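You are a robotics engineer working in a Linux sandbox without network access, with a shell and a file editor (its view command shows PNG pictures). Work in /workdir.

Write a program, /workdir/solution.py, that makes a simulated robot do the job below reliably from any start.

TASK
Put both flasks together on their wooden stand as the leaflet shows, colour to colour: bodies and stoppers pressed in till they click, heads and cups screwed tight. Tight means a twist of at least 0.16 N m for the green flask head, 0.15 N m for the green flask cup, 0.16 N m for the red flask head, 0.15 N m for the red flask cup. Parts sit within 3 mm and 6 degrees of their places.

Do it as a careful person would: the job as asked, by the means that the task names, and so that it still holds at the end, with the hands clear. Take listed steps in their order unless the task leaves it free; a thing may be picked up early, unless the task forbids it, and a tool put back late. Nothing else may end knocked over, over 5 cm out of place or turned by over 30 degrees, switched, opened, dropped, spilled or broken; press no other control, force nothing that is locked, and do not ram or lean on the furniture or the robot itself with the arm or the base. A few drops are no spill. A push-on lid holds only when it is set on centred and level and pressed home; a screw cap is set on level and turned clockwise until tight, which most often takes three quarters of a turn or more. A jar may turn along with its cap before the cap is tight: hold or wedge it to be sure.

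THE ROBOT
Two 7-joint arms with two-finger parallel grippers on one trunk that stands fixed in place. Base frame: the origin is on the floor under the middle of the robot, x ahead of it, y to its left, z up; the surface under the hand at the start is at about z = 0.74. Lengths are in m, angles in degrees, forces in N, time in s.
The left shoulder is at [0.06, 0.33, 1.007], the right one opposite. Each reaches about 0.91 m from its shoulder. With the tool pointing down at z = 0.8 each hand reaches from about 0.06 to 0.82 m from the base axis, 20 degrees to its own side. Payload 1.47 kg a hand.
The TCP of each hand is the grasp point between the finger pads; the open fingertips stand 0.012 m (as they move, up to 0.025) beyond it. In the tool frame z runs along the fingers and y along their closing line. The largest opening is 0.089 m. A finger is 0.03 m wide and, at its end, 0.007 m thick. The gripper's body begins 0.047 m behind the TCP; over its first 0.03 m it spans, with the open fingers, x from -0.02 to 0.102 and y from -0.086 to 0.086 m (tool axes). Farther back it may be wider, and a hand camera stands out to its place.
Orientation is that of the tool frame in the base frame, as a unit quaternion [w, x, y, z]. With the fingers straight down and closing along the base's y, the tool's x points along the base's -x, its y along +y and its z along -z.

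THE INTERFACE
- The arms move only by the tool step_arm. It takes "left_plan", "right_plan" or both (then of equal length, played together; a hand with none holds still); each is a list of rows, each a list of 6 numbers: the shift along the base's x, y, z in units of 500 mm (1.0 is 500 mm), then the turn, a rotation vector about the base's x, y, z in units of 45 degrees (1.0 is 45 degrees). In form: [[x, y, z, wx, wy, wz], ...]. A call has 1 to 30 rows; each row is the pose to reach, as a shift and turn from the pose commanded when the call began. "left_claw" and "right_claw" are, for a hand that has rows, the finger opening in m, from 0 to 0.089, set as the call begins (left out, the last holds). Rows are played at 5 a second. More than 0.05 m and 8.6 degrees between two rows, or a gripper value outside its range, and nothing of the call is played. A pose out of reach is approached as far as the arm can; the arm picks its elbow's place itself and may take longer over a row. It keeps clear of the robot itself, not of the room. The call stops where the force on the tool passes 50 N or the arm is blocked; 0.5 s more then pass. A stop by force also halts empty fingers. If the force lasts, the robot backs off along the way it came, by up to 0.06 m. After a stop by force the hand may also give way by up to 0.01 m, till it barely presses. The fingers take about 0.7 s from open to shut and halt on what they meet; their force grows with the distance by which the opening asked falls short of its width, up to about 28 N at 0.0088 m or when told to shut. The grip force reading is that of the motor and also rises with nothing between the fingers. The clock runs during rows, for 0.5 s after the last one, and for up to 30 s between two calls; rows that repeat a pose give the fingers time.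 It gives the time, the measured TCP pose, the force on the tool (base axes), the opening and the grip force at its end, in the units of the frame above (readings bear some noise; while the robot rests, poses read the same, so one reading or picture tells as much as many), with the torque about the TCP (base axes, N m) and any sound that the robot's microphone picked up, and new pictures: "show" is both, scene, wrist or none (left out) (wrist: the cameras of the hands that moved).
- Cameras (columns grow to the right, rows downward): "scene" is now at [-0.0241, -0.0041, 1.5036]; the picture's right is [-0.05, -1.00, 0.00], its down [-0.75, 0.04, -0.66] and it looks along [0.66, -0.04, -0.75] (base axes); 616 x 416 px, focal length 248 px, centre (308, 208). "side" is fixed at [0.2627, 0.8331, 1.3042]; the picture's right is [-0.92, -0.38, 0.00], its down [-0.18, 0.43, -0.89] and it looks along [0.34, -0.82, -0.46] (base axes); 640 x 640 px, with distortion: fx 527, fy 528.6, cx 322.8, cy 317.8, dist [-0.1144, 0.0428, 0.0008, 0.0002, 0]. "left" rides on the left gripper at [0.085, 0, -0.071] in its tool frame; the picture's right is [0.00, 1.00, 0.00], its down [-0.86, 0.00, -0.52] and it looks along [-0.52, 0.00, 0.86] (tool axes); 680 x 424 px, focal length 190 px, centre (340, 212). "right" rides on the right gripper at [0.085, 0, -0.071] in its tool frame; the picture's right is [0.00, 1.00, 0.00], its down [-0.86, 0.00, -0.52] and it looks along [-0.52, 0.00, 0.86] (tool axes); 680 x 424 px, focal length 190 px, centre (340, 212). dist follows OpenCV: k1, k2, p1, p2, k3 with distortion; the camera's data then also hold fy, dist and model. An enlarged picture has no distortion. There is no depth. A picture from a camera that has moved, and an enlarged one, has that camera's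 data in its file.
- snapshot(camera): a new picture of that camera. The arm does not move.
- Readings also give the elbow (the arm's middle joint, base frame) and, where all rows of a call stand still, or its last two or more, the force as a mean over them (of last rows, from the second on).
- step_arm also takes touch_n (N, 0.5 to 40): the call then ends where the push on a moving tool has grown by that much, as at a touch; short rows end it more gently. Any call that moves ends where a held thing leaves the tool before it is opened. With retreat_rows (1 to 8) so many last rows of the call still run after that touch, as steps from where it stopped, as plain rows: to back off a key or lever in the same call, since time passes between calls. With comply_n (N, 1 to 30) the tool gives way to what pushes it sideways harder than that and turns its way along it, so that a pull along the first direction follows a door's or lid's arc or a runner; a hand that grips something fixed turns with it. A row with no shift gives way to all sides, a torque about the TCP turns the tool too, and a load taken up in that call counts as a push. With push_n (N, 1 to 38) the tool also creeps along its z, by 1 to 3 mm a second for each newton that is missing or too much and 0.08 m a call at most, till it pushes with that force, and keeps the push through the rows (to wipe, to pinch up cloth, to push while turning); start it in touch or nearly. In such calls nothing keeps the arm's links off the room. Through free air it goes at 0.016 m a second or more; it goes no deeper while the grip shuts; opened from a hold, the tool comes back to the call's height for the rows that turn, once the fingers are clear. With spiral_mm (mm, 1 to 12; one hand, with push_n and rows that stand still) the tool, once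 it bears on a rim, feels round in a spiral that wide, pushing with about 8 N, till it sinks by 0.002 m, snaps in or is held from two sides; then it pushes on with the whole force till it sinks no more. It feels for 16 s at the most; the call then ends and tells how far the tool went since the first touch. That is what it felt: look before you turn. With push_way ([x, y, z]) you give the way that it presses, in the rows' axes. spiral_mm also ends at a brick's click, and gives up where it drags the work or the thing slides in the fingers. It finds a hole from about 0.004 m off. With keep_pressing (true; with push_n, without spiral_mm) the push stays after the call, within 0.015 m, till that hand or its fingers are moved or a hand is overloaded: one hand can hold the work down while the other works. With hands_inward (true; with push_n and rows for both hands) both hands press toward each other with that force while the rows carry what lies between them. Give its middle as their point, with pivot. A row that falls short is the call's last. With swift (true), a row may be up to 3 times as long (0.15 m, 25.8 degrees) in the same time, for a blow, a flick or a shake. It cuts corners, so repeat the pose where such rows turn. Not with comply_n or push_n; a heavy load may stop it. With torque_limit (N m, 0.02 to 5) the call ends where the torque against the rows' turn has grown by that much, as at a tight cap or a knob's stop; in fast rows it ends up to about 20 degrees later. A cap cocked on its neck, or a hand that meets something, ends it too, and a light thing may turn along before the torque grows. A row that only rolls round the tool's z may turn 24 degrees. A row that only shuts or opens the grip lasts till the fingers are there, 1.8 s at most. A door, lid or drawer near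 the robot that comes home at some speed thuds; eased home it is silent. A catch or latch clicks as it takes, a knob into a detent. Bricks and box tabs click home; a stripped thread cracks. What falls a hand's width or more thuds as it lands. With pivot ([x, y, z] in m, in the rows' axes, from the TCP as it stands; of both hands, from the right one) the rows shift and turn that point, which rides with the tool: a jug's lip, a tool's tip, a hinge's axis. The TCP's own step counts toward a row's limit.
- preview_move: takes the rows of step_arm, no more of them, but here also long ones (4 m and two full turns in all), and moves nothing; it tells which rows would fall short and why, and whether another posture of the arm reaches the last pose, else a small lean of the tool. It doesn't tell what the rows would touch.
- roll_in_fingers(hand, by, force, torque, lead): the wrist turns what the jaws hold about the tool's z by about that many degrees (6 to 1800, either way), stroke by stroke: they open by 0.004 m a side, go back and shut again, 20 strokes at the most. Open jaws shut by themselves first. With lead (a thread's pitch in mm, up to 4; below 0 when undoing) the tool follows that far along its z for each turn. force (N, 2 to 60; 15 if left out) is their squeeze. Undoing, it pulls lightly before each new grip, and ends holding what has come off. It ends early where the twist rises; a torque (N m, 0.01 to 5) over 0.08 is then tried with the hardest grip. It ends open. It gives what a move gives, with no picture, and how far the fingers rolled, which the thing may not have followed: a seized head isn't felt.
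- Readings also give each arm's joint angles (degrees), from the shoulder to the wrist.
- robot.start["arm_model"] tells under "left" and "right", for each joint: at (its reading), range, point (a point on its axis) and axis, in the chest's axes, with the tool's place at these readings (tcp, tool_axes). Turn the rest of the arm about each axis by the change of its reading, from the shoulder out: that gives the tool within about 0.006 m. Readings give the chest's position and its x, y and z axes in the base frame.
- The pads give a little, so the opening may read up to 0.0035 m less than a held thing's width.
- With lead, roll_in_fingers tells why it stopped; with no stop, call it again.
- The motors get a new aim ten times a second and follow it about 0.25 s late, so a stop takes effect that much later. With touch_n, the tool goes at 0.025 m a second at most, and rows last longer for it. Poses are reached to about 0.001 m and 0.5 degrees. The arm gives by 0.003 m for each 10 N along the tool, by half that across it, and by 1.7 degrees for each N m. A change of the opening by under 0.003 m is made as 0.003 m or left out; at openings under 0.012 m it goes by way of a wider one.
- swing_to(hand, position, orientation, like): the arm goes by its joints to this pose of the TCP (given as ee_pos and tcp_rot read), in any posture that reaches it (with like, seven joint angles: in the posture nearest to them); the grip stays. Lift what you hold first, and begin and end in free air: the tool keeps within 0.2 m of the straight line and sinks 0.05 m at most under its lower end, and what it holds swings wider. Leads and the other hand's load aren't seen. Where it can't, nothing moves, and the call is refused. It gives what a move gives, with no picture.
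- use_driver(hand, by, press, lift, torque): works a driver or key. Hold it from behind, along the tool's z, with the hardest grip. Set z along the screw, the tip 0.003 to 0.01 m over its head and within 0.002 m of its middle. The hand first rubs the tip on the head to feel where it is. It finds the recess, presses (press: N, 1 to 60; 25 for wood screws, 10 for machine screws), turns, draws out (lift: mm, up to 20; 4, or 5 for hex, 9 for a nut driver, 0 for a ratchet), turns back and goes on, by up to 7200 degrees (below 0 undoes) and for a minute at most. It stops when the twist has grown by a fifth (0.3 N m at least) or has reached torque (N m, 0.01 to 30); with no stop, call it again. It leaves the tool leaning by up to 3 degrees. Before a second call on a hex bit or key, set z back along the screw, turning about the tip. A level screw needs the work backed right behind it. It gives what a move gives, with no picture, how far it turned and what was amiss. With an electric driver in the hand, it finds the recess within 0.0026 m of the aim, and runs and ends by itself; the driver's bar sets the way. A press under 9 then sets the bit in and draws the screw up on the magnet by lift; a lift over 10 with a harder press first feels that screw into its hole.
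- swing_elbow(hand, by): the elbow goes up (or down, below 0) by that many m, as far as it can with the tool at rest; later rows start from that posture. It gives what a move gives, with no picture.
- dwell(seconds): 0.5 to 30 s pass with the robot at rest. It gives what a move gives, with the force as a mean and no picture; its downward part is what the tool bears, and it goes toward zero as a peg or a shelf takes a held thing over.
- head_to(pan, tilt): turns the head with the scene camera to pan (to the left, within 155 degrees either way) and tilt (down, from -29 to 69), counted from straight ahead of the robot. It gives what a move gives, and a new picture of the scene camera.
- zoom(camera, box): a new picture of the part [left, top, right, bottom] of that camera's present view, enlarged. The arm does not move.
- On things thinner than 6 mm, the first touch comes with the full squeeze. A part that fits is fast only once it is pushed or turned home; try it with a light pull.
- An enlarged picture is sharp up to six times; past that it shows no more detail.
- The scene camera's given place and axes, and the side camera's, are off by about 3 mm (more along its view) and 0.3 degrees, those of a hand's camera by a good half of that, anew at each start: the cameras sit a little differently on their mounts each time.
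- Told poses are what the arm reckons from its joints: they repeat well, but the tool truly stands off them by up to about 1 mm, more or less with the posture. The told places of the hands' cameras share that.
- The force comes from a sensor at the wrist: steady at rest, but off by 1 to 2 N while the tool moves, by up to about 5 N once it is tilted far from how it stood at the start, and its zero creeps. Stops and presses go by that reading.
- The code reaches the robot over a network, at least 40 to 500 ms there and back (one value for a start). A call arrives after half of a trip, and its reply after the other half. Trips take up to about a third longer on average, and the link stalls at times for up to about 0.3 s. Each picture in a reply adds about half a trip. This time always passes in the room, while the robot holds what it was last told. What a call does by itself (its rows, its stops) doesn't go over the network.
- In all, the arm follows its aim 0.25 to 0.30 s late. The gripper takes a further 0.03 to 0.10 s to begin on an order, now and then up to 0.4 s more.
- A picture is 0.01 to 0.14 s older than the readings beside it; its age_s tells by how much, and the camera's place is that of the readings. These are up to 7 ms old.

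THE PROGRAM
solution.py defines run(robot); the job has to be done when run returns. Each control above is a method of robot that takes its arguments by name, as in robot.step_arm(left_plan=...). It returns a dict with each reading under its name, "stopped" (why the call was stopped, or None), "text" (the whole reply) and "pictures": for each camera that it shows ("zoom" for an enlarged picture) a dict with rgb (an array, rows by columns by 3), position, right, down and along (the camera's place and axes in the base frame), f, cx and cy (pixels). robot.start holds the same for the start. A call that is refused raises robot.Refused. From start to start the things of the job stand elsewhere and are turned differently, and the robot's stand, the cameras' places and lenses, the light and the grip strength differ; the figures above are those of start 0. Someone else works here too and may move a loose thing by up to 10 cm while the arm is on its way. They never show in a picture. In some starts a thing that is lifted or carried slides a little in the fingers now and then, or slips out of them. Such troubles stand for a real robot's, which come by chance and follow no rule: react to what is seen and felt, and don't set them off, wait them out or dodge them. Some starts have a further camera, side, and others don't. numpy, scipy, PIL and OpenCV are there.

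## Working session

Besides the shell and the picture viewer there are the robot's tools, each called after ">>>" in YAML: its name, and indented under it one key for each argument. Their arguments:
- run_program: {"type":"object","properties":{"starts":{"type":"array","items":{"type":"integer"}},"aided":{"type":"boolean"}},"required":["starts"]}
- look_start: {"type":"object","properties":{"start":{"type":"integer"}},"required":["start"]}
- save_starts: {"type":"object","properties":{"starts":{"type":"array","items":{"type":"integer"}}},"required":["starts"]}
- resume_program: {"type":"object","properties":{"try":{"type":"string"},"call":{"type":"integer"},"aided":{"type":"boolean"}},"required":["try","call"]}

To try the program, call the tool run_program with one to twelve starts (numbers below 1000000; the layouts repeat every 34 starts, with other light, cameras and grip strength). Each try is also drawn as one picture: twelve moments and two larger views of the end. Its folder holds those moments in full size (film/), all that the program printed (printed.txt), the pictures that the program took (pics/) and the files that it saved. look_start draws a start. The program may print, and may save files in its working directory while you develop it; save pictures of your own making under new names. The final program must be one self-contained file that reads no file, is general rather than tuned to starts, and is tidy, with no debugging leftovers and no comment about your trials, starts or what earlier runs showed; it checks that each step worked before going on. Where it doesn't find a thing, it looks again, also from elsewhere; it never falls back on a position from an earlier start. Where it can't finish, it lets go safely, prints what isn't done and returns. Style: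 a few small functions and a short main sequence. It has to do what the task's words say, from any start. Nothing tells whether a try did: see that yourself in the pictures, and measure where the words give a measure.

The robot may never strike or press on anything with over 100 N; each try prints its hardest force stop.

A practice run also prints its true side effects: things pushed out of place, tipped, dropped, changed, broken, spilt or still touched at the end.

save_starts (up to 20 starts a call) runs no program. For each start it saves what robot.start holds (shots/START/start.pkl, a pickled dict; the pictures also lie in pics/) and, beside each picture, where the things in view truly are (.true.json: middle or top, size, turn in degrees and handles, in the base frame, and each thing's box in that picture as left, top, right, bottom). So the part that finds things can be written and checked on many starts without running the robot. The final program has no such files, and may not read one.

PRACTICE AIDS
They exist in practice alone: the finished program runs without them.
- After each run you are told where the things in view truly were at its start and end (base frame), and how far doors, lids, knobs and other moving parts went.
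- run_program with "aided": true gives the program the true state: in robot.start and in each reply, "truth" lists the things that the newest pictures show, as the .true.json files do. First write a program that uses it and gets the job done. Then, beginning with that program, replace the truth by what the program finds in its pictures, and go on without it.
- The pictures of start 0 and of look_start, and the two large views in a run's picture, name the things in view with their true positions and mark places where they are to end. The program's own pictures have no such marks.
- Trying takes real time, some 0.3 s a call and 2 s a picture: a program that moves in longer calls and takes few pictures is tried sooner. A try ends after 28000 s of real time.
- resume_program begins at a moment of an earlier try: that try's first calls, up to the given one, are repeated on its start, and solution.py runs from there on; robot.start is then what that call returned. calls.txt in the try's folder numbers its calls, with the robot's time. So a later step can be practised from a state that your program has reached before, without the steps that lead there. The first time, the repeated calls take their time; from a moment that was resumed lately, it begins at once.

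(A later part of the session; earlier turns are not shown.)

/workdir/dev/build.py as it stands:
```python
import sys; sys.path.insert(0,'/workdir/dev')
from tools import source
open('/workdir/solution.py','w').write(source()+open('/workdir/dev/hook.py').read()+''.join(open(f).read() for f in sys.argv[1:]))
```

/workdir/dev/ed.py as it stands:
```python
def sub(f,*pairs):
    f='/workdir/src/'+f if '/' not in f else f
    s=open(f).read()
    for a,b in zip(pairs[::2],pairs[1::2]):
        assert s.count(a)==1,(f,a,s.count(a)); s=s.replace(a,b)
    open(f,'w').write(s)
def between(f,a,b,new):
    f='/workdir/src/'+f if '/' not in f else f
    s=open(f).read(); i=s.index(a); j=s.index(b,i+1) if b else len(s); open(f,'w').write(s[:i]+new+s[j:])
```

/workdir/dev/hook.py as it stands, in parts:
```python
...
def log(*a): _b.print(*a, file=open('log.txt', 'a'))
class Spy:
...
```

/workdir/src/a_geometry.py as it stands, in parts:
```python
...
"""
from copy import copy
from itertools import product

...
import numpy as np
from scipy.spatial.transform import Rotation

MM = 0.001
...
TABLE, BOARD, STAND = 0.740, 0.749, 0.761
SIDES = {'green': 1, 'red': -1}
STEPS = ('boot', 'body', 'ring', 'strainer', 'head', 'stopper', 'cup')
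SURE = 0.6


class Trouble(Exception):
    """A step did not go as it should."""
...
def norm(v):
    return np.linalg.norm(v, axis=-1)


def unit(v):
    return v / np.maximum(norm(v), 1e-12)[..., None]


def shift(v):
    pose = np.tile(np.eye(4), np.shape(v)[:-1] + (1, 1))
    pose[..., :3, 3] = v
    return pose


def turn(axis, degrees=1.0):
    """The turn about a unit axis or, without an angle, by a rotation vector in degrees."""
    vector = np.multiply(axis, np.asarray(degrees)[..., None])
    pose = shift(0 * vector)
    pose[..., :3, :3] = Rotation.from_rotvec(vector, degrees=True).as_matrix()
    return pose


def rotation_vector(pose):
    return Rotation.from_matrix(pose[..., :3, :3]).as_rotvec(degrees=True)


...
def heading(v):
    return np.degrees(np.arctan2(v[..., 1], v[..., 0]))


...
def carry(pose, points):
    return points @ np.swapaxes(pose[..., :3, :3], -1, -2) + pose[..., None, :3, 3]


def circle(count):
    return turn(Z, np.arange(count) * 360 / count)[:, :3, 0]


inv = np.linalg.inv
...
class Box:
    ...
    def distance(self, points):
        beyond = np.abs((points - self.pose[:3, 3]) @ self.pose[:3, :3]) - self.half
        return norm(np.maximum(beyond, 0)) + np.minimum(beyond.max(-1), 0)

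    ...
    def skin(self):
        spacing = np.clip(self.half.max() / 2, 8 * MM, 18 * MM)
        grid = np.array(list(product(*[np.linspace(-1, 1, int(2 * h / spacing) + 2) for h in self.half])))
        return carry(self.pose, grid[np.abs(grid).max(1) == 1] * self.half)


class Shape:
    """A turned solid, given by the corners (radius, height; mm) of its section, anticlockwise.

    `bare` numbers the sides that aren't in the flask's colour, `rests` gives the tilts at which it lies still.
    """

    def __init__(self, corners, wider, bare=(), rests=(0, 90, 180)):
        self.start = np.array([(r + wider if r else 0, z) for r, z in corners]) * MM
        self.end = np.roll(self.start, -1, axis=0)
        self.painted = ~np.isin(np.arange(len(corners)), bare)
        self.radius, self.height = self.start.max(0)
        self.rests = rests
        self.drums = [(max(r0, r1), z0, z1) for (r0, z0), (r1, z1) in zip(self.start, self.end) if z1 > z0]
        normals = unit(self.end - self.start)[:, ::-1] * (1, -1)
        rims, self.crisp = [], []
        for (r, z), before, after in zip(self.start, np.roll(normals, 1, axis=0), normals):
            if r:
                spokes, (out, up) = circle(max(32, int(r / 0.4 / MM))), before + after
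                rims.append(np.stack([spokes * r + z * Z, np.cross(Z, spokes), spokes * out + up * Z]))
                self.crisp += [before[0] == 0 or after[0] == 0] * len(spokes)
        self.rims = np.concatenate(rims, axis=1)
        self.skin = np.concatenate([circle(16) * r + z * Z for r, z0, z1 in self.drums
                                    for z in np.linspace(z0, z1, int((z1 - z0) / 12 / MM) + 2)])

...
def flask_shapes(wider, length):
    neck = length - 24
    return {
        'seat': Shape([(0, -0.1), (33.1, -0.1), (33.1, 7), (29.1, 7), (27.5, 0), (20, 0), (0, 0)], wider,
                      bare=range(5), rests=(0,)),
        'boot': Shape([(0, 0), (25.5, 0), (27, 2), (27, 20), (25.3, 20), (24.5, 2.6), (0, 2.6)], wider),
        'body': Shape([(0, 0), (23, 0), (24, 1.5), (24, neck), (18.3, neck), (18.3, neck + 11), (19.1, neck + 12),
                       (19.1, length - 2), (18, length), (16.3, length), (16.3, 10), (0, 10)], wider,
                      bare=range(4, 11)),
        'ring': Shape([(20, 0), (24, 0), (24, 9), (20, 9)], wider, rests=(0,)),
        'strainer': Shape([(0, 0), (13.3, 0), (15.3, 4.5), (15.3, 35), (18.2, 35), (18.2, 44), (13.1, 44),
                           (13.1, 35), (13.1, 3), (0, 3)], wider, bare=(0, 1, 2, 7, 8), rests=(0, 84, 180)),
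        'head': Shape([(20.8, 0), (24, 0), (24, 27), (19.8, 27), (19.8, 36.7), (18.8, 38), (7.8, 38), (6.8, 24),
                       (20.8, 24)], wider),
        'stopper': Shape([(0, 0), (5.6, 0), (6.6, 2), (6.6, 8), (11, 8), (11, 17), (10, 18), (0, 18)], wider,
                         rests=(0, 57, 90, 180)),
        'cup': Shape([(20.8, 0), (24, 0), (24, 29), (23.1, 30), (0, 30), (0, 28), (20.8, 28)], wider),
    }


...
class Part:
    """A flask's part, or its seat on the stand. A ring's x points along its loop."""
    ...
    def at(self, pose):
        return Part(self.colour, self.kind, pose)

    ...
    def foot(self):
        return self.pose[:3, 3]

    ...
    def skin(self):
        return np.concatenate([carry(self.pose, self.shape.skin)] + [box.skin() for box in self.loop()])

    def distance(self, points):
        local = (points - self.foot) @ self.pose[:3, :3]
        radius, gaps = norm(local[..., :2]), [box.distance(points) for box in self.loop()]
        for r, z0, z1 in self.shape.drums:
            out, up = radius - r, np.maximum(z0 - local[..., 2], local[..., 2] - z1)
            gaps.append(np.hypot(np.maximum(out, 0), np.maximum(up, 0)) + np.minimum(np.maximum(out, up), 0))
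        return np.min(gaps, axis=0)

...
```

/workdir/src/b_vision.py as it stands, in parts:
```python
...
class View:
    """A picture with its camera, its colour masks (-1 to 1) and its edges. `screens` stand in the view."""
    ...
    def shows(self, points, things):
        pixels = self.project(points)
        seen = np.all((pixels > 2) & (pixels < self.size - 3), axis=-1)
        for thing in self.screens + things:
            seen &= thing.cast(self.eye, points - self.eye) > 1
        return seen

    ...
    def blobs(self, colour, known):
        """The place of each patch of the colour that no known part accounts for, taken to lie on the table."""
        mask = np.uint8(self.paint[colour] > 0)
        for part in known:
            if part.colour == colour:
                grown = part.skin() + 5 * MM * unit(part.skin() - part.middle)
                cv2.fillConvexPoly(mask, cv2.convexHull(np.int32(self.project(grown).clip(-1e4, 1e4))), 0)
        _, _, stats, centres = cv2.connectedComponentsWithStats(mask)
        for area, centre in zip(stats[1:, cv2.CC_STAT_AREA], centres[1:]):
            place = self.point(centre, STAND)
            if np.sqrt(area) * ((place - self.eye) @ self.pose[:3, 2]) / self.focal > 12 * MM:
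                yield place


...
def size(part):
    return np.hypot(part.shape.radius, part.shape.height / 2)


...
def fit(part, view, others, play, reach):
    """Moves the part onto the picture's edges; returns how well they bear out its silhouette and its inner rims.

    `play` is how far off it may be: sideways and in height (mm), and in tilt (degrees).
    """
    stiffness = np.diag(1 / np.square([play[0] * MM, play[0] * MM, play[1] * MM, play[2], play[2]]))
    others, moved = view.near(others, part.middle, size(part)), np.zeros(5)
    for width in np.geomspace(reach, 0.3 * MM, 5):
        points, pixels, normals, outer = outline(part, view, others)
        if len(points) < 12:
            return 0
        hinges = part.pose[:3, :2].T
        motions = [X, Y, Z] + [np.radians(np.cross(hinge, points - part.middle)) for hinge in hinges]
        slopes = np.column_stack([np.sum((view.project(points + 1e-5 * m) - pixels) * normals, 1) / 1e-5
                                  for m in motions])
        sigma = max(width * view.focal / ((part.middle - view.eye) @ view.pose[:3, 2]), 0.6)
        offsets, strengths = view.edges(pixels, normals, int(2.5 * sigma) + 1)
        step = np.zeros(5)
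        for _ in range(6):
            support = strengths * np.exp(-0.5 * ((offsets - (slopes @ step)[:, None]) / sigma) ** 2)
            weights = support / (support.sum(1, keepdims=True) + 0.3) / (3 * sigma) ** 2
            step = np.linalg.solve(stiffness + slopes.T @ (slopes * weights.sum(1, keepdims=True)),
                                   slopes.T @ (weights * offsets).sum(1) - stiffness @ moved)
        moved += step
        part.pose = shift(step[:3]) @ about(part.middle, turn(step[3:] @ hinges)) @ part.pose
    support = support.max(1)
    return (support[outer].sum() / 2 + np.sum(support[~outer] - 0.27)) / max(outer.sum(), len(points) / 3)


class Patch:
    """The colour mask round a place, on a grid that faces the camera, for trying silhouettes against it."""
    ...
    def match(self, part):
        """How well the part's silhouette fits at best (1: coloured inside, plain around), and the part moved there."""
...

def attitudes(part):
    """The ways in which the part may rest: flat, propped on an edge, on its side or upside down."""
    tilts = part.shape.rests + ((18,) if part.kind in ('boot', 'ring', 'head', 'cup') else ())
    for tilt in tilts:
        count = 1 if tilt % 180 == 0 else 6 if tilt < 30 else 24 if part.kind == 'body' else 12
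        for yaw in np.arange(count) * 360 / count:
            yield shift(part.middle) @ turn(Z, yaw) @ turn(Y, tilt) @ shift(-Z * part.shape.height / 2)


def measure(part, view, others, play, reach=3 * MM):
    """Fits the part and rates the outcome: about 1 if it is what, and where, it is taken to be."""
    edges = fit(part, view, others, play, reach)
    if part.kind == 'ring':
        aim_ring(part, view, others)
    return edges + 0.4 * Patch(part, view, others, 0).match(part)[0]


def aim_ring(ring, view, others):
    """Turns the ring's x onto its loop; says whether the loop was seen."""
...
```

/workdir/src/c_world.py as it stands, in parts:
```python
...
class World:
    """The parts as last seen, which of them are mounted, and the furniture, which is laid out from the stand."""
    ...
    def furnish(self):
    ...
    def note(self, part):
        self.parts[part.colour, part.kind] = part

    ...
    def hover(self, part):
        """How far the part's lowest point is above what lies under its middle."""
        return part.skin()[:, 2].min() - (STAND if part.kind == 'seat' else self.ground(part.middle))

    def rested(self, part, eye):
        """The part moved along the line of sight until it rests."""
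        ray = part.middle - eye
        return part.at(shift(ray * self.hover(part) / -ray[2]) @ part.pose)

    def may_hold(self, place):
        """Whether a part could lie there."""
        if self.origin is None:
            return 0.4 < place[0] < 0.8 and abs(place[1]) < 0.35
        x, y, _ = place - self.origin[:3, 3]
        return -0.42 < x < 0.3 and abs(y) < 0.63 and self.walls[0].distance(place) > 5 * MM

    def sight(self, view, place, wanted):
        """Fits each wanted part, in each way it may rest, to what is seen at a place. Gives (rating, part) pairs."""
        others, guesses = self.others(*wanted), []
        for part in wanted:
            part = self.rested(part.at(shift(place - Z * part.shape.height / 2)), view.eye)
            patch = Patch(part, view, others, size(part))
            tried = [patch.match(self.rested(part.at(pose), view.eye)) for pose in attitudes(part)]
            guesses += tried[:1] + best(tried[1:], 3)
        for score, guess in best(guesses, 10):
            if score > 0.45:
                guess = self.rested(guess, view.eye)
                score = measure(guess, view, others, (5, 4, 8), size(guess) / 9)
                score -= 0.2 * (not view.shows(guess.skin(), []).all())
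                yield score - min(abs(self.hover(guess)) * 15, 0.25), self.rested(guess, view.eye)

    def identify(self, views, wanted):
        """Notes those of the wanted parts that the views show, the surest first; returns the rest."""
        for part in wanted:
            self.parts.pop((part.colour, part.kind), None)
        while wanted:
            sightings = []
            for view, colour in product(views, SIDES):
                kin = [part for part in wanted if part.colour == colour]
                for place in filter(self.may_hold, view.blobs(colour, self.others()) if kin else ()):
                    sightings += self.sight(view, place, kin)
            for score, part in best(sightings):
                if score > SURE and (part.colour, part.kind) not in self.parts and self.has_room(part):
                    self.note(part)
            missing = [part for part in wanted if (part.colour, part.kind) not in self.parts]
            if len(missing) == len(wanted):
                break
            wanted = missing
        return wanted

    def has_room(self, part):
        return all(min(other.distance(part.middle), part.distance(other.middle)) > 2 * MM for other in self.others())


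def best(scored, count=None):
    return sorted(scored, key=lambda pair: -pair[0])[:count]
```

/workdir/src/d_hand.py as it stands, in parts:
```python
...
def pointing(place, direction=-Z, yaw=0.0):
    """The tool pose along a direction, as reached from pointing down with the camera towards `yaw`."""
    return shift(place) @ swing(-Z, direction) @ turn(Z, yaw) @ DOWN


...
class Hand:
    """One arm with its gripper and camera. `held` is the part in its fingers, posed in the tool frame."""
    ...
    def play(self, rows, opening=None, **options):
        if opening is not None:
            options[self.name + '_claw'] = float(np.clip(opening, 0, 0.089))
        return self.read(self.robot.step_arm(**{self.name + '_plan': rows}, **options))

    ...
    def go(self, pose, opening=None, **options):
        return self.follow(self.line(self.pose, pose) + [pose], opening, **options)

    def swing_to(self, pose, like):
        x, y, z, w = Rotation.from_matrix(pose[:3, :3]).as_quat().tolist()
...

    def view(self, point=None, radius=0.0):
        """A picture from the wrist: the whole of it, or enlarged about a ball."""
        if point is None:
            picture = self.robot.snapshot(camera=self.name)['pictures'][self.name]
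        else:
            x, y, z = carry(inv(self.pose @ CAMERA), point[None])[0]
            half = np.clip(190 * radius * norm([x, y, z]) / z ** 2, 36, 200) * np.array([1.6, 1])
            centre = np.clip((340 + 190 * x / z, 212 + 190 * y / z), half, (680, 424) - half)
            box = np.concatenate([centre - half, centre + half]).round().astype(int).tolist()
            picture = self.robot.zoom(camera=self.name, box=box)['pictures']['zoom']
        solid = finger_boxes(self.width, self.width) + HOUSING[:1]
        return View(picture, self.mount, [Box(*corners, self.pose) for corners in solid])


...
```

```bash
cd /workdir && python3 - <<'E'
import sys; sys.path.insert(0,'dev')
from ed import *
sub('a_geometry.py',
'''    `bare` numbers the sides that aren't in the flask's colour, `rests` gives the tilts at which it lies still.
    """

    def __init__(self, corners, wider, bare=(), rests=(0, 90, 180)):''','''    `bare` numbers the sides that aren't in the flask's colour, `rests` gives the tilts at which it lies still,
    `ridges` the radius and height of thread ridges.
    """

    def __init__(self, corners, wider, bare=(), rests=(0, 90, 180), ridges=()):''',
'''        for (r, z), before, after in zip(self.start, np.roll(normals, 1, axis=0), normals):
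            if r:
                spokes, (out, up) = circle(max(32, int(r / 0.4 / MM))), before + after
                rims.append(np.stack([spokes * r + z * Z, np.cross(Z, spokes), spokes * out + up * Z]))
                self.crisp += [before[0] == 0 or after[0] == 0] * len(spokes)
''','''        circles = [(*corner, *(before + after), before[0] * after[0] == 0)
                   for corner, before, after in zip(self.start, np.roll(normals, 1, axis=0), normals) if corner[0]]
        for r, z, out, up, crisp in circles + [((r + wider) * MM, z * MM, 1, 0, True) for r, z in ridges]:
            spokes = circle(max(32, int(r / 0.4 / MM)))
            rims.append(np.stack([spokes * r + z * Z, np.cross(Z, spokes), spokes * out + up * Z]))
            self.crisp += [crisp] * len(spokes)
''',
"                      bare=range(4, 11)),","                      bare=range(4, 11), ridges=[(19.1, neck + z) for z in (12.1, 15.1, 18.1, 21.1)]),",
"from scipy.spatial","from scipy.optimize import least_squares, linear_sum_assignment\nfrom scipy.spatial",
"from copy import copy\n","from collections import namedtuple\n")
sub('b_vision.py',
"    `play` is how far off it may be: sideways and in height (mm), and in tilt (degrees).","    `play` is how far off it may be: sideways and in height (mm), and about its x and y (degrees).",
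"play[1] * MM, play[2], play[2]]","play[1] * MM, play[2], play[3]]",
"> 12 * MM:","> 9 * MM:")
between('b_vision.py','def attitudes(','def measure(','''def attitudes(part):
    """The ways in which a part may rest, each as (tilt, play about its x and y, how unusual that is)."""
    yield 0, (0.3, 0.3), 0
    if part.kind in ('boot', 'ring', 'head', 'cup'):
        yield 16, (8, 8), 0.12
    for tilt in part.shape.rests[1:]:
        usual = part.kind == 'stopper' or part.kind in ('body', 'strainer') and tilt < 180
        yield tilt, (0.3, 0.3) if tilt == 180 else (10, 6), 0.05 if usual else 0.2


def headings(part, tilt):
    """The part, tilted so about its middle, in all directions."""
    count = 1 if tilt % 180 == 0 else 6 if tilt < 30 else 24 if part.kind == 'body' else 12
    poses = shift(part.middle) @ turn(Z, np.arange(count) * 360 / count) @ turn(Y, tilt)
    return [part.at(pose @ shift(-Z * part.shape.height / 2)) for pose in poses]


''')
between('c_world.py','    def sight(','def best(','''    def sight(self, view, place, wanted):
        """Fits each wanted part, in each way it may rest, to what is seen at a place. Gives (rating, part) pairs."""
        others, guesses = self.others(*wanted), []
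        for part in wanted:
            part = self.rested(part.at(shift(place - Z * part.shape.height / 2)), view.eye)
            patch = Patch(part, view, others, size(part))
            for tilt, sway, unusual in attitudes(part):
                tried = [patch.match(self.rested(guess, view.eye)) for guess in headings(part, tilt)]
                guesses += [(score - unusual, guess, sway, unusual) for score, guess in best(tried, 3)]
        for score, guess, sway, unusual in best(guesses, 14):
            if score > 0.35:
                guess = self.rested(guess, view.eye)
                score = measure(guess, view, others, (5, 4, *sway), size(guess) / 9) - unusual
                score -= min(abs(self.hover(guess)) * 15, 0.15) + 0.2 * (not view.shows(guess.skin(), []).all())
                yield score, self.rested(guess, view.eye)

    def identify(self, views, wanted):
        """Notes those of the wanted parts that the views show, each at a place of its own; returns the rest."""
        for part in wanted:
            self.parts.pop((part.colour, part.kind), None)
        while wanted:
            sightings = []
            for view, colour in product(views, SIDES):
                kin = [part for part in wanted if part.colour == colour]
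                for place in filter(self.may_hold, view.blobs(colour, self.others()) if kin else ()):
                    sightings += self.sight(view, place, kin)
            for part in share_out([pair for pair in sightings if self.has_room(pair[1])], wanted):
                self.note(part)
            missing = [part for part in wanted if (part.colour, part.kind) not in self.parts]
            if len(missing) == len(wanted):
                break
            wanted = missing
        return wanted

    def has_room(self, part):
        return not any(clash(part, other) for other in self.others())


def clash(a, b):
    return min(a.distance(b.middle), b.distance(a.middle)) < 2 * MM


def share_out(sightings, wanted):
    """The best rated choice among the sightings with no part, and no place, used twice."""
    names, places, table = [str(part) for part in wanted], [], {}
    for score, part in best(sightings):
        if score > SURE:
            column = next((i for i, other in enumerate(places) if clash(part, other)), len(places))
            places += [part] * (column == len(places))
            table.setdefault((names.index(str(part)), column), (score, part))
    gains = np.zeros((len(names), len(places)))
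    for cell, (score, _) in table.items():
        gains[cell] = score - SURE / 2
    return [table[cell][1] for cell in zip(*linear_sum_assignment(-gains)) if cell in table]


''')
E
cat > src/f_job.py <<'E'
# ---------------------------------------------------------------- looking

READY = (25, -20, -20, 120, -10, 60, 0)


def lookout(x, y):
    """The pose from which the wrist camera looks down on a place of the table."""
    return pointing((x - 0.05, y, 1.07), turn(Y, -25)[:3, :3] @ -Z)


class Job:
    def __init__(self, robot):
        self.robot, self.world = robot, World()
        self.hands = [Hand(robot, 'left'), Hand(robot, 'right')]

    def locate(self, hand, part, play, slack=8 * MM):
        """Measures a part that is about where it is thought to be. Returns it, or None if it isn't seen there."""
        view, others = hand.view(part.middle, size(part) + slack), self.world.others(part)
        _, part = Patch(part, view, others, slack).match(part)
        return part if measure(part, view, others, play) > LIKELY else None

    def find_stand(self):
        seats = [Part(colour, 'seat') for colour in SIDES]
        for hand in self.hands:
            hand.swing_to(lookout(0.55, 0.15 * hand.side), READY)
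        for x in (0.55, 0.45, 0.62):
            for hand in self.hands:
                hand.go(lookout(x, 0.15 * hand.side), 0.089)
            views = [hand.view(np.array([0.62, 0.08 * hand.side, STAND]), 0.17) for hand in self.hands]
            if not self.world.identify(views, seats):
                green, red = (self.world.parts[colour, 'seat'] for colour in SIDES)
                if abs(norm(green.foot - red.foot) - 0.12) < 0.012:
                    return self.world.furnish()
        raise Trouble('the stand is not to be seen')

    def calibrate(self, hand):
        """Finds how the camera really sits on the hand, by looking at one seat from several sides."""
        seat = self.world.parts['green' if hand.side > 0 else 'red', 'seat']
        outward = unit((seat.foot - hand.shoulder) * (1, 1, 0))
        direction, cameras, seen = unit(0.27 * outward - Z), [], []
        for yaw, back, aside in ((-110, 0.17, 0), (0, 0.17, 0), (110, 0.17, 0), (0, 0.17, 0.08), (0, 0.27, 0)):
            hand.go(pointing(seat.foot - back * direction, direction, heading(outward) + yaw) @ shift(-aside * X))
            found = self.locate(hand, seat, (5, 5, 0.3, 0.3))
            if found:
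                cameras.append(hand.camera)
                seen.append(carry(inv(hand.camera), found.foot[None]))
        if len(seen) < 3:
            raise Trouble(f'the {hand.name} camera does not see the stand')
        cameras, seen = np.array(cameras), np.array(seen)

        def misfit(guess):
            mount, place = shift(guess[:3] * MM) @ turn(guess[3:6]), seat.foot + guess[6:] * MM
            errors = (carry(inv(cameras @ mount), place[None]) - seen) / MM
            errors -= 0.8 * unit(seen) * np.sum(errors * unit(seen), -1, keepdims=True)
            return np.concatenate([errors.ravel() / 0.25, guess[:3] / 2, guess[3:6] / 0.2, [(place[2] - STAND) / MM]])

        guess = least_squares(misfit, np.zeros(9), loss='soft_l1').x
        hand.mount = shift(guess[:3] * MM) @ turn(guess[3:6])
        self.world.note(seat.at(shift(guess[6:] * MM) @ seat.pose))
        self.debug = misfit(guess)

    def close_ups(self, hand, y, span, known):
        """Enlarged pictures of all coloured things within `span` of y that aren't among the known parts."""
        wide, views = hand.view(), []
        places = [place for colour in SIDES for place in wide.blobs(colour, known)
                  if self.world.may_hold(place) and abs(place[1] - y) < span]
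        while places:
            centre = places.pop()
            views.append(hand.view(centre, 0.085))
            places = [place for place in places if norm(place - centre) > 0.035]
        return views


E
python3 - <<'E'
import sys; sys.path.insert(0,'/workdir/dev')
from ed import *
sub('a_geometry.py','SURE = 0.6\n','SURE, LIKELY = 0.6, 0.45\n')
sub('d_hand.py',"        return View(picture, self.mount, [Box(*corners, self.pose) for corners in solid])\n","        view = View(picture, self.mount, [Box(*corners, self.pose) for corners in solid])\n        self.camera = view.pose\n        return view\n")
E
cat >> dev/hook.py <<'E'
VIEWS = []
_view = Hand.view
_init = View.__init__
def _vinit(self, picture, *a): _init(self, picture, *a); self.picture = picture
View.__init__ = _vinit
def pack(v): 
    p = dict(v.picture); p['rgb'] = cv2.imencode('.png', p['rgb'])[1]; return p
E
cat > /tmp/t2.py <<'E'
def run(robot):
    r=Spy(robot); job=Job(r); w=job.world; out=dict(views=[])
    def view(self,point=None,radius=0.0):
        v=_view(self,point,radius); out['views'].append(dict(tag=tag,hand=self.name,pic=pack(v),mount=self.mount,pose=self.pose,width=self.width,point=point)); return v
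    Hand.view=view
    try:
        tag='stand'; job.find_stand(); log('stand',w.origin[:3,3]*1e3)
        y0=w.origin[1,3]; home=lambda h: pointing([0.33,max(0.42*h.side,y0-0.46),1.03])
        job.hands[1].go(home(job.hands[1]))
        for h in job.hands:
            tag='cal'; job.calibrate(h); log('mount',h.mount[:3,3]*1e3,rotation_vector(h.mount)*100,'seat',w.parts['green' if h.side>0 else 'red','seat'].foot*1e3,job.debug[:-7]*25)
            for dy in (0.14,0.42):
                tag='survey'; y=y0+dy*h.side; h.go(lookout(0.55,y)); job.close_ups(h,y,0.17,w.others())
            h.go(home(h))
    finally:
        out['truth']=r.truth; out['seats']={k:p.pose for k,p in w.parts.items()}; _pk.dump(out,open('survey.pkl','wb'))
E
python3 dev/build.py /tmp/t2.py; python3 -c "import solution"; df -h /workdir | tail -1
```

```text
/dev/vda        252G  2.3G   79G   3% /
```

>>> run_program:
  starts: [58,50,41,62]
  aided: true

```text
start 58: the program ran to its end; ended at 88 s after 54 calls; force stops 0; side effects: none; picture: runs/019_start58/film.png
truly, at the start (base frame, m): green flask boot middle [0.37, 0.381, 0.75], turned -106.0 degrees; green carry ring middle [0.393, 0.041, 0.744], turned -82.0 degrees; small tea strainer middle [0.655, -0.286, 0.757], turned 176.0 degrees; red flask boot middle [0.529, -0.249, 0.757], turned -62.0 degrees; red carry ring middle [0.532, 0.457, 0.753], turned -51.0 degrees; large tea strainer middle [0.732, 0.402, 0.771], turned 105.0 degrees; green flask body middle [0.712, 0.285, 0.773], turned -119.0 degrees; green flask head middle [0.712, 0.484, 0.768], turned 137.0 degrees; green spout stopper middle [0.602, 0.482, 0.758], turned -22.0 degrees; green flask cup middle [0.715, 0.155, 0.764], turned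 -177.0 degrees; red flask body middle [0.713, 0.041, 0.776], turned -83.0 degrees; red flask head middle [0.603, -0.103, 0.768], turned -90.0 degrees; red spout stopper middle [0.73, -0.194, 0.758], turned 64.0 degrees; red flask cup middle [0.646, 0.605, 0.755], turned -24.0 degrees; flask stand middle [0.603, 0.16, 0.758], turned -90.0 degrees; flask kit board middle [0.603, 0.16, 0.747], turned -90.0 degrees
truly, at the end (base frame, m): green flask boot middle [0.37, 0.381, 0.75], turned -106.0 degrees; green carry ring middle [0.393, 0.041, 0.744], turned -82.0 degrees; small tea strainer middle [0.655, -0.286, 0.757], turned 176.0 degrees; red flask boot middle [0.529, -0.249, 0.757], turned -62.0 degrees; red carry ring middle [0.532, 0.457, 0.753], turned -51.0 degrees; large tea strainer middle [0.732, 0.402, 0.771], turned 105.0 degrees; green flask body middle [0.712, 0.285, 0.773], turned -119.0 degrees; green flask head middle [0.712, 0.484, 0.768], turned 137.0 degrees; green spout stopper middle [0.602, 0.482, 0.758], turned -22.0 degrees; green flask cup middle [0.715, 0.155, 0.764], turned -177.0 degrees; red flask body middle [0.713, 0.041, 0.776], turned -83.0 degrees; red flask head middle [0.603, -0.103, 0.768], turned -90.0 degrees; red spout stopper middle [0.73, -0.194, 0.758], turned 64.0 degrees; red flask cup middle [0.646, 0.605, 0.755], turned -24.0 degrees

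start 50: the program ran to its end; ended at 88 s after 54 calls; force stops 0; side effects: none; picture: runs/019_start50/film.png
truly, at the start (base frame, m): green flask boot middle [0.44, 0.056, 0.755], turned 1.0 degrees; green carry ring middle [0.532, -0.515, 0.753], turned -50.0 degrees; small tea strainer middle [0.635, -0.595, 0.757], turned -4.0 degrees; red flask boot middle [0.422, -0.286, 0.75], turned -1.0 degrees; red carry ring middle [0.514, 0.178, 0.753], turned -33.0 degrees; large tea strainer middle [0.706, -0.025, 0.771], turned -3.0 degrees; green flask body middle [0.693, 0.035, 0.811], turned -90.0 degrees; green flask head middle [0.665, 0.194, 0.768], turned -16.0 degrees; green spout stopper middle [0.632, 0.248, 0.758], turned 83.0 degrees; green flask cup middle [0.59, -0.418, 0.764], turned -103.0 degrees; red flask body middle [0.702, -0.161, 0.776], turned 101.0 degrees; red flask head middle [0.739, -0.394, 0.768], turned -154.0 degrees; red spout stopper middle [0.704, -0.495, 0.758], turned -157.0 degrees; red flask cup middle [0.622, 0.046, 0.764], turned 89.0 degrees; flask stand middle [0.603, -0.14, 0.758], turned -90.0 degrees; flask kit board middle [0.603, -0.14, 0.747], turned -90.0 degrees
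truly, at the end (base frame, m): green flask boot middle [0.44, 0.056, 0.755], turned 1.0 degrees; green carry ring middle [0.532, -0.515, 0.753], turned -50.0 degrees; small tea strainer middle [0.635, -0.595, 0.757], turned -4.0 degrees; red flask boot middle [0.422, -0.286, 0.75], turned -1.0 degrees; red carry ring middle [0.514, 0.178, 0.753], turned -33.0 degrees; large tea strainer middle [0.706, -0.025, 0.771], turned -3.0 degrees; green flask body middle [0.693, 0.035, 0.811], turned -90.0 degrees; green flask head middle [0.665, 0.194, 0.768], turned -16.0 degrees; green spout stopper middle [0.632, 0.248, 0.758], turned 83.0 degrees; green flask cup middle [0.59, -0.418, 0.764], turned -103.0 degrees; red flask body middle [0.702, -0.161, 0.776], turned 101.0 degrees; red flask head middle [0.739, -0.394, 0.768], turned -154.0 degrees; red spout stopper middle [0.704, -0.495, 0.758], turned -157.0 degrees; red flask cup middle [0.622, 0.046, 0.764], turned 89.0 degrees

start 41: the program ran to its end; ended at 74 s after 58 calls; force stops 0; side effects: none; picture: runs/019_start41/film.png
truly, at the start (base frame, m): green flask boot middle [0.456, 0.081, 0.757], turned 60.0 degrees; green carry ring middle [0.462, -0.399, 0.753], turned 125.0 degrees; small tea strainer middle [0.731, -0.378, 0.771], turned -78.0 degrees; red flask boot middle [0.45, -0.202, 0.756], turned -55.0 degrees; red carry ring middle [0.533, 0.329, 0.749], turned 95.0 degrees; large tea strainer middle [0.666, 0.195, 0.771], turned 102.0 degrees; green flask body middle [0.693, 0.085, 0.811], turned -90.0 degrees; green flask head middle [0.599, 0.209, 0.768], turned -2.0 degrees; green spout stopper middle [0.673, 0.138, 0.758], turned 32.0 degrees; green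 flask cup middle [0.636, -0.357, 0.764], turned -72.0 degrees; red flask body middle [0.745, -0.146, 0.775], turned -59.0 degrees; red flask head middle [0.715, -0.459, 0.768], turned 179.0 degrees; red spout stopper middle [0.632, -0.276, 0.758], turned 33.0 degrees; red flask cup middle [0.603, 0.085, 0.764], turned -90.0 degrees; flask stand middle [0.603, -0.09, 0.758], turned -90.0 degrees; flask kit board middle [0.603, -0.09, 0.747], turned -90.0 degrees
truly, at the end (base frame, m): green flask boot middle [0.456, 0.081, 0.757], turned 60.0 degrees; green carry ring middle [0.462, -0.399, 0.753], turned 125.0 degrees; small tea strainer middle [0.731, -0.378, 0.771], turned -78.0 degrees; red flask boot middle [0.45, -0.202, 0.756], turned -55.0 degrees; red carry ring middle [0.533, 0.329, 0.749], turned 95.0 degrees; large tea strainer middle [0.666, 0.195, 0.771], turned 102.0 degrees; green flask body middle [0.693, 0.085, 0.811], turned -90.0 degrees; green flask head middle [0.599, 0.209, 0.768], turned -2.0 degrees; green spout stopper middle [0.673, 0.138, 0.758], turned 32.0 degrees; green flask cup middle [0.636, -0.357, 0.764], turned -72.0 degrees; red flask body middle [0.745, -0.146, 0.775], turned -59.0 degrees; red flask head middle [0.715, -0.459, 0.768], turned 179.0 degrees; red spout stopper middle [0.632, -0.276, 0.758], turned 33.0 degrees; red flask cup middle [0.603, 0.085, 0.764], turned -90.0 degrees

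start 62: the program ran to its end; ended at 67 s after 56 calls; force stops 0; side effects: none; picture: runs/019_start62/film.png
truly, at the start (base frame, m): green flask boot middle [0.522, -0.055, 0.759], turned 108.0 degrees; green carry ring middle [0.509, -0.272, 0.752], turned 96.0 degrees; small tea strainer middle [0.692, -0.368, 0.771], turned 121.0 degrees; red flask boot middle [0.61, -0.314, 0.759], turned 175.0 degrees; red carry ring middle [0.523, 0.371, 0.753], turned 168.0 degrees; large tea strainer middle [0.774, 0.272, 0.771], turned 165.0 degrees; green flask body middle [0.704, 0.433, 0.77], turned 86.0 degrees; green flask head middle [0.635, 0.285, 0.768], turned 145.0 degrees; green spout stopper middle [0.711, 0.324, 0.758], turned 59.0 degrees; green flask cup middle [0.753, -0.011, 0.764], turned -133.0 degrees; red flask body middle [0.87, -0.34, 0.767], turned -16.0 degrees; red flask head middle [0.696, -0.27, 0.768], turned -156.0 degrees; red spout stopper middle [0.689, -0.167, 0.758], turned 154.0 degrees; red flask cup middle [0.704, 0.194, 0.764], turned 80.0 degrees; folded yellow t-shirt middle [0.708, 0.878, 0.778], turned -89.0 degrees; folded yellow t-shirt middle [0.712, 0.881, 0.758], turned -91.0 degrees
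truly, at the end (base frame, m): green flask boot middle [0.522, -0.055, 0.759], turned 108.0 degrees; green carry ring middle [0.509, -0.272, 0.752], turned 96.0 degrees; small tea strainer middle [0.692, -0.368, 0.771], turned 121.0 degrees; red flask boot middle [0.61, -0.314, 0.759], turned 175.0 degrees; red carry ring middle [0.523, 0.371, 0.753], turned 168.0 degrees; large tea strainer middle [0.774, 0.272, 0.771], turned 165.0 degrees; green flask body middle [0.704, 0.433, 0.77], turned 86.0 degrees; green flask head middle [0.635, 0.285, 0.768], turned 145.0 degrees; green spout stopper middle [0.711, 0.324, 0.758], turned 59.0 degrees; green flask cup middle [0.753, -0.011, 0.764], turned -133.0 degrees; red flask body middle [0.87, -0.34, 0.767], turned -16.0 degrees; red flask head middle [0.696, -0.27, 0.768], turned -156.0 degrees; red spout stopper middle [0.689, -0.167, 0.758], turned 154.0 degrees; red flask cup middle [0.704, 0.194, 0.764], turned 80.0 degrees
```

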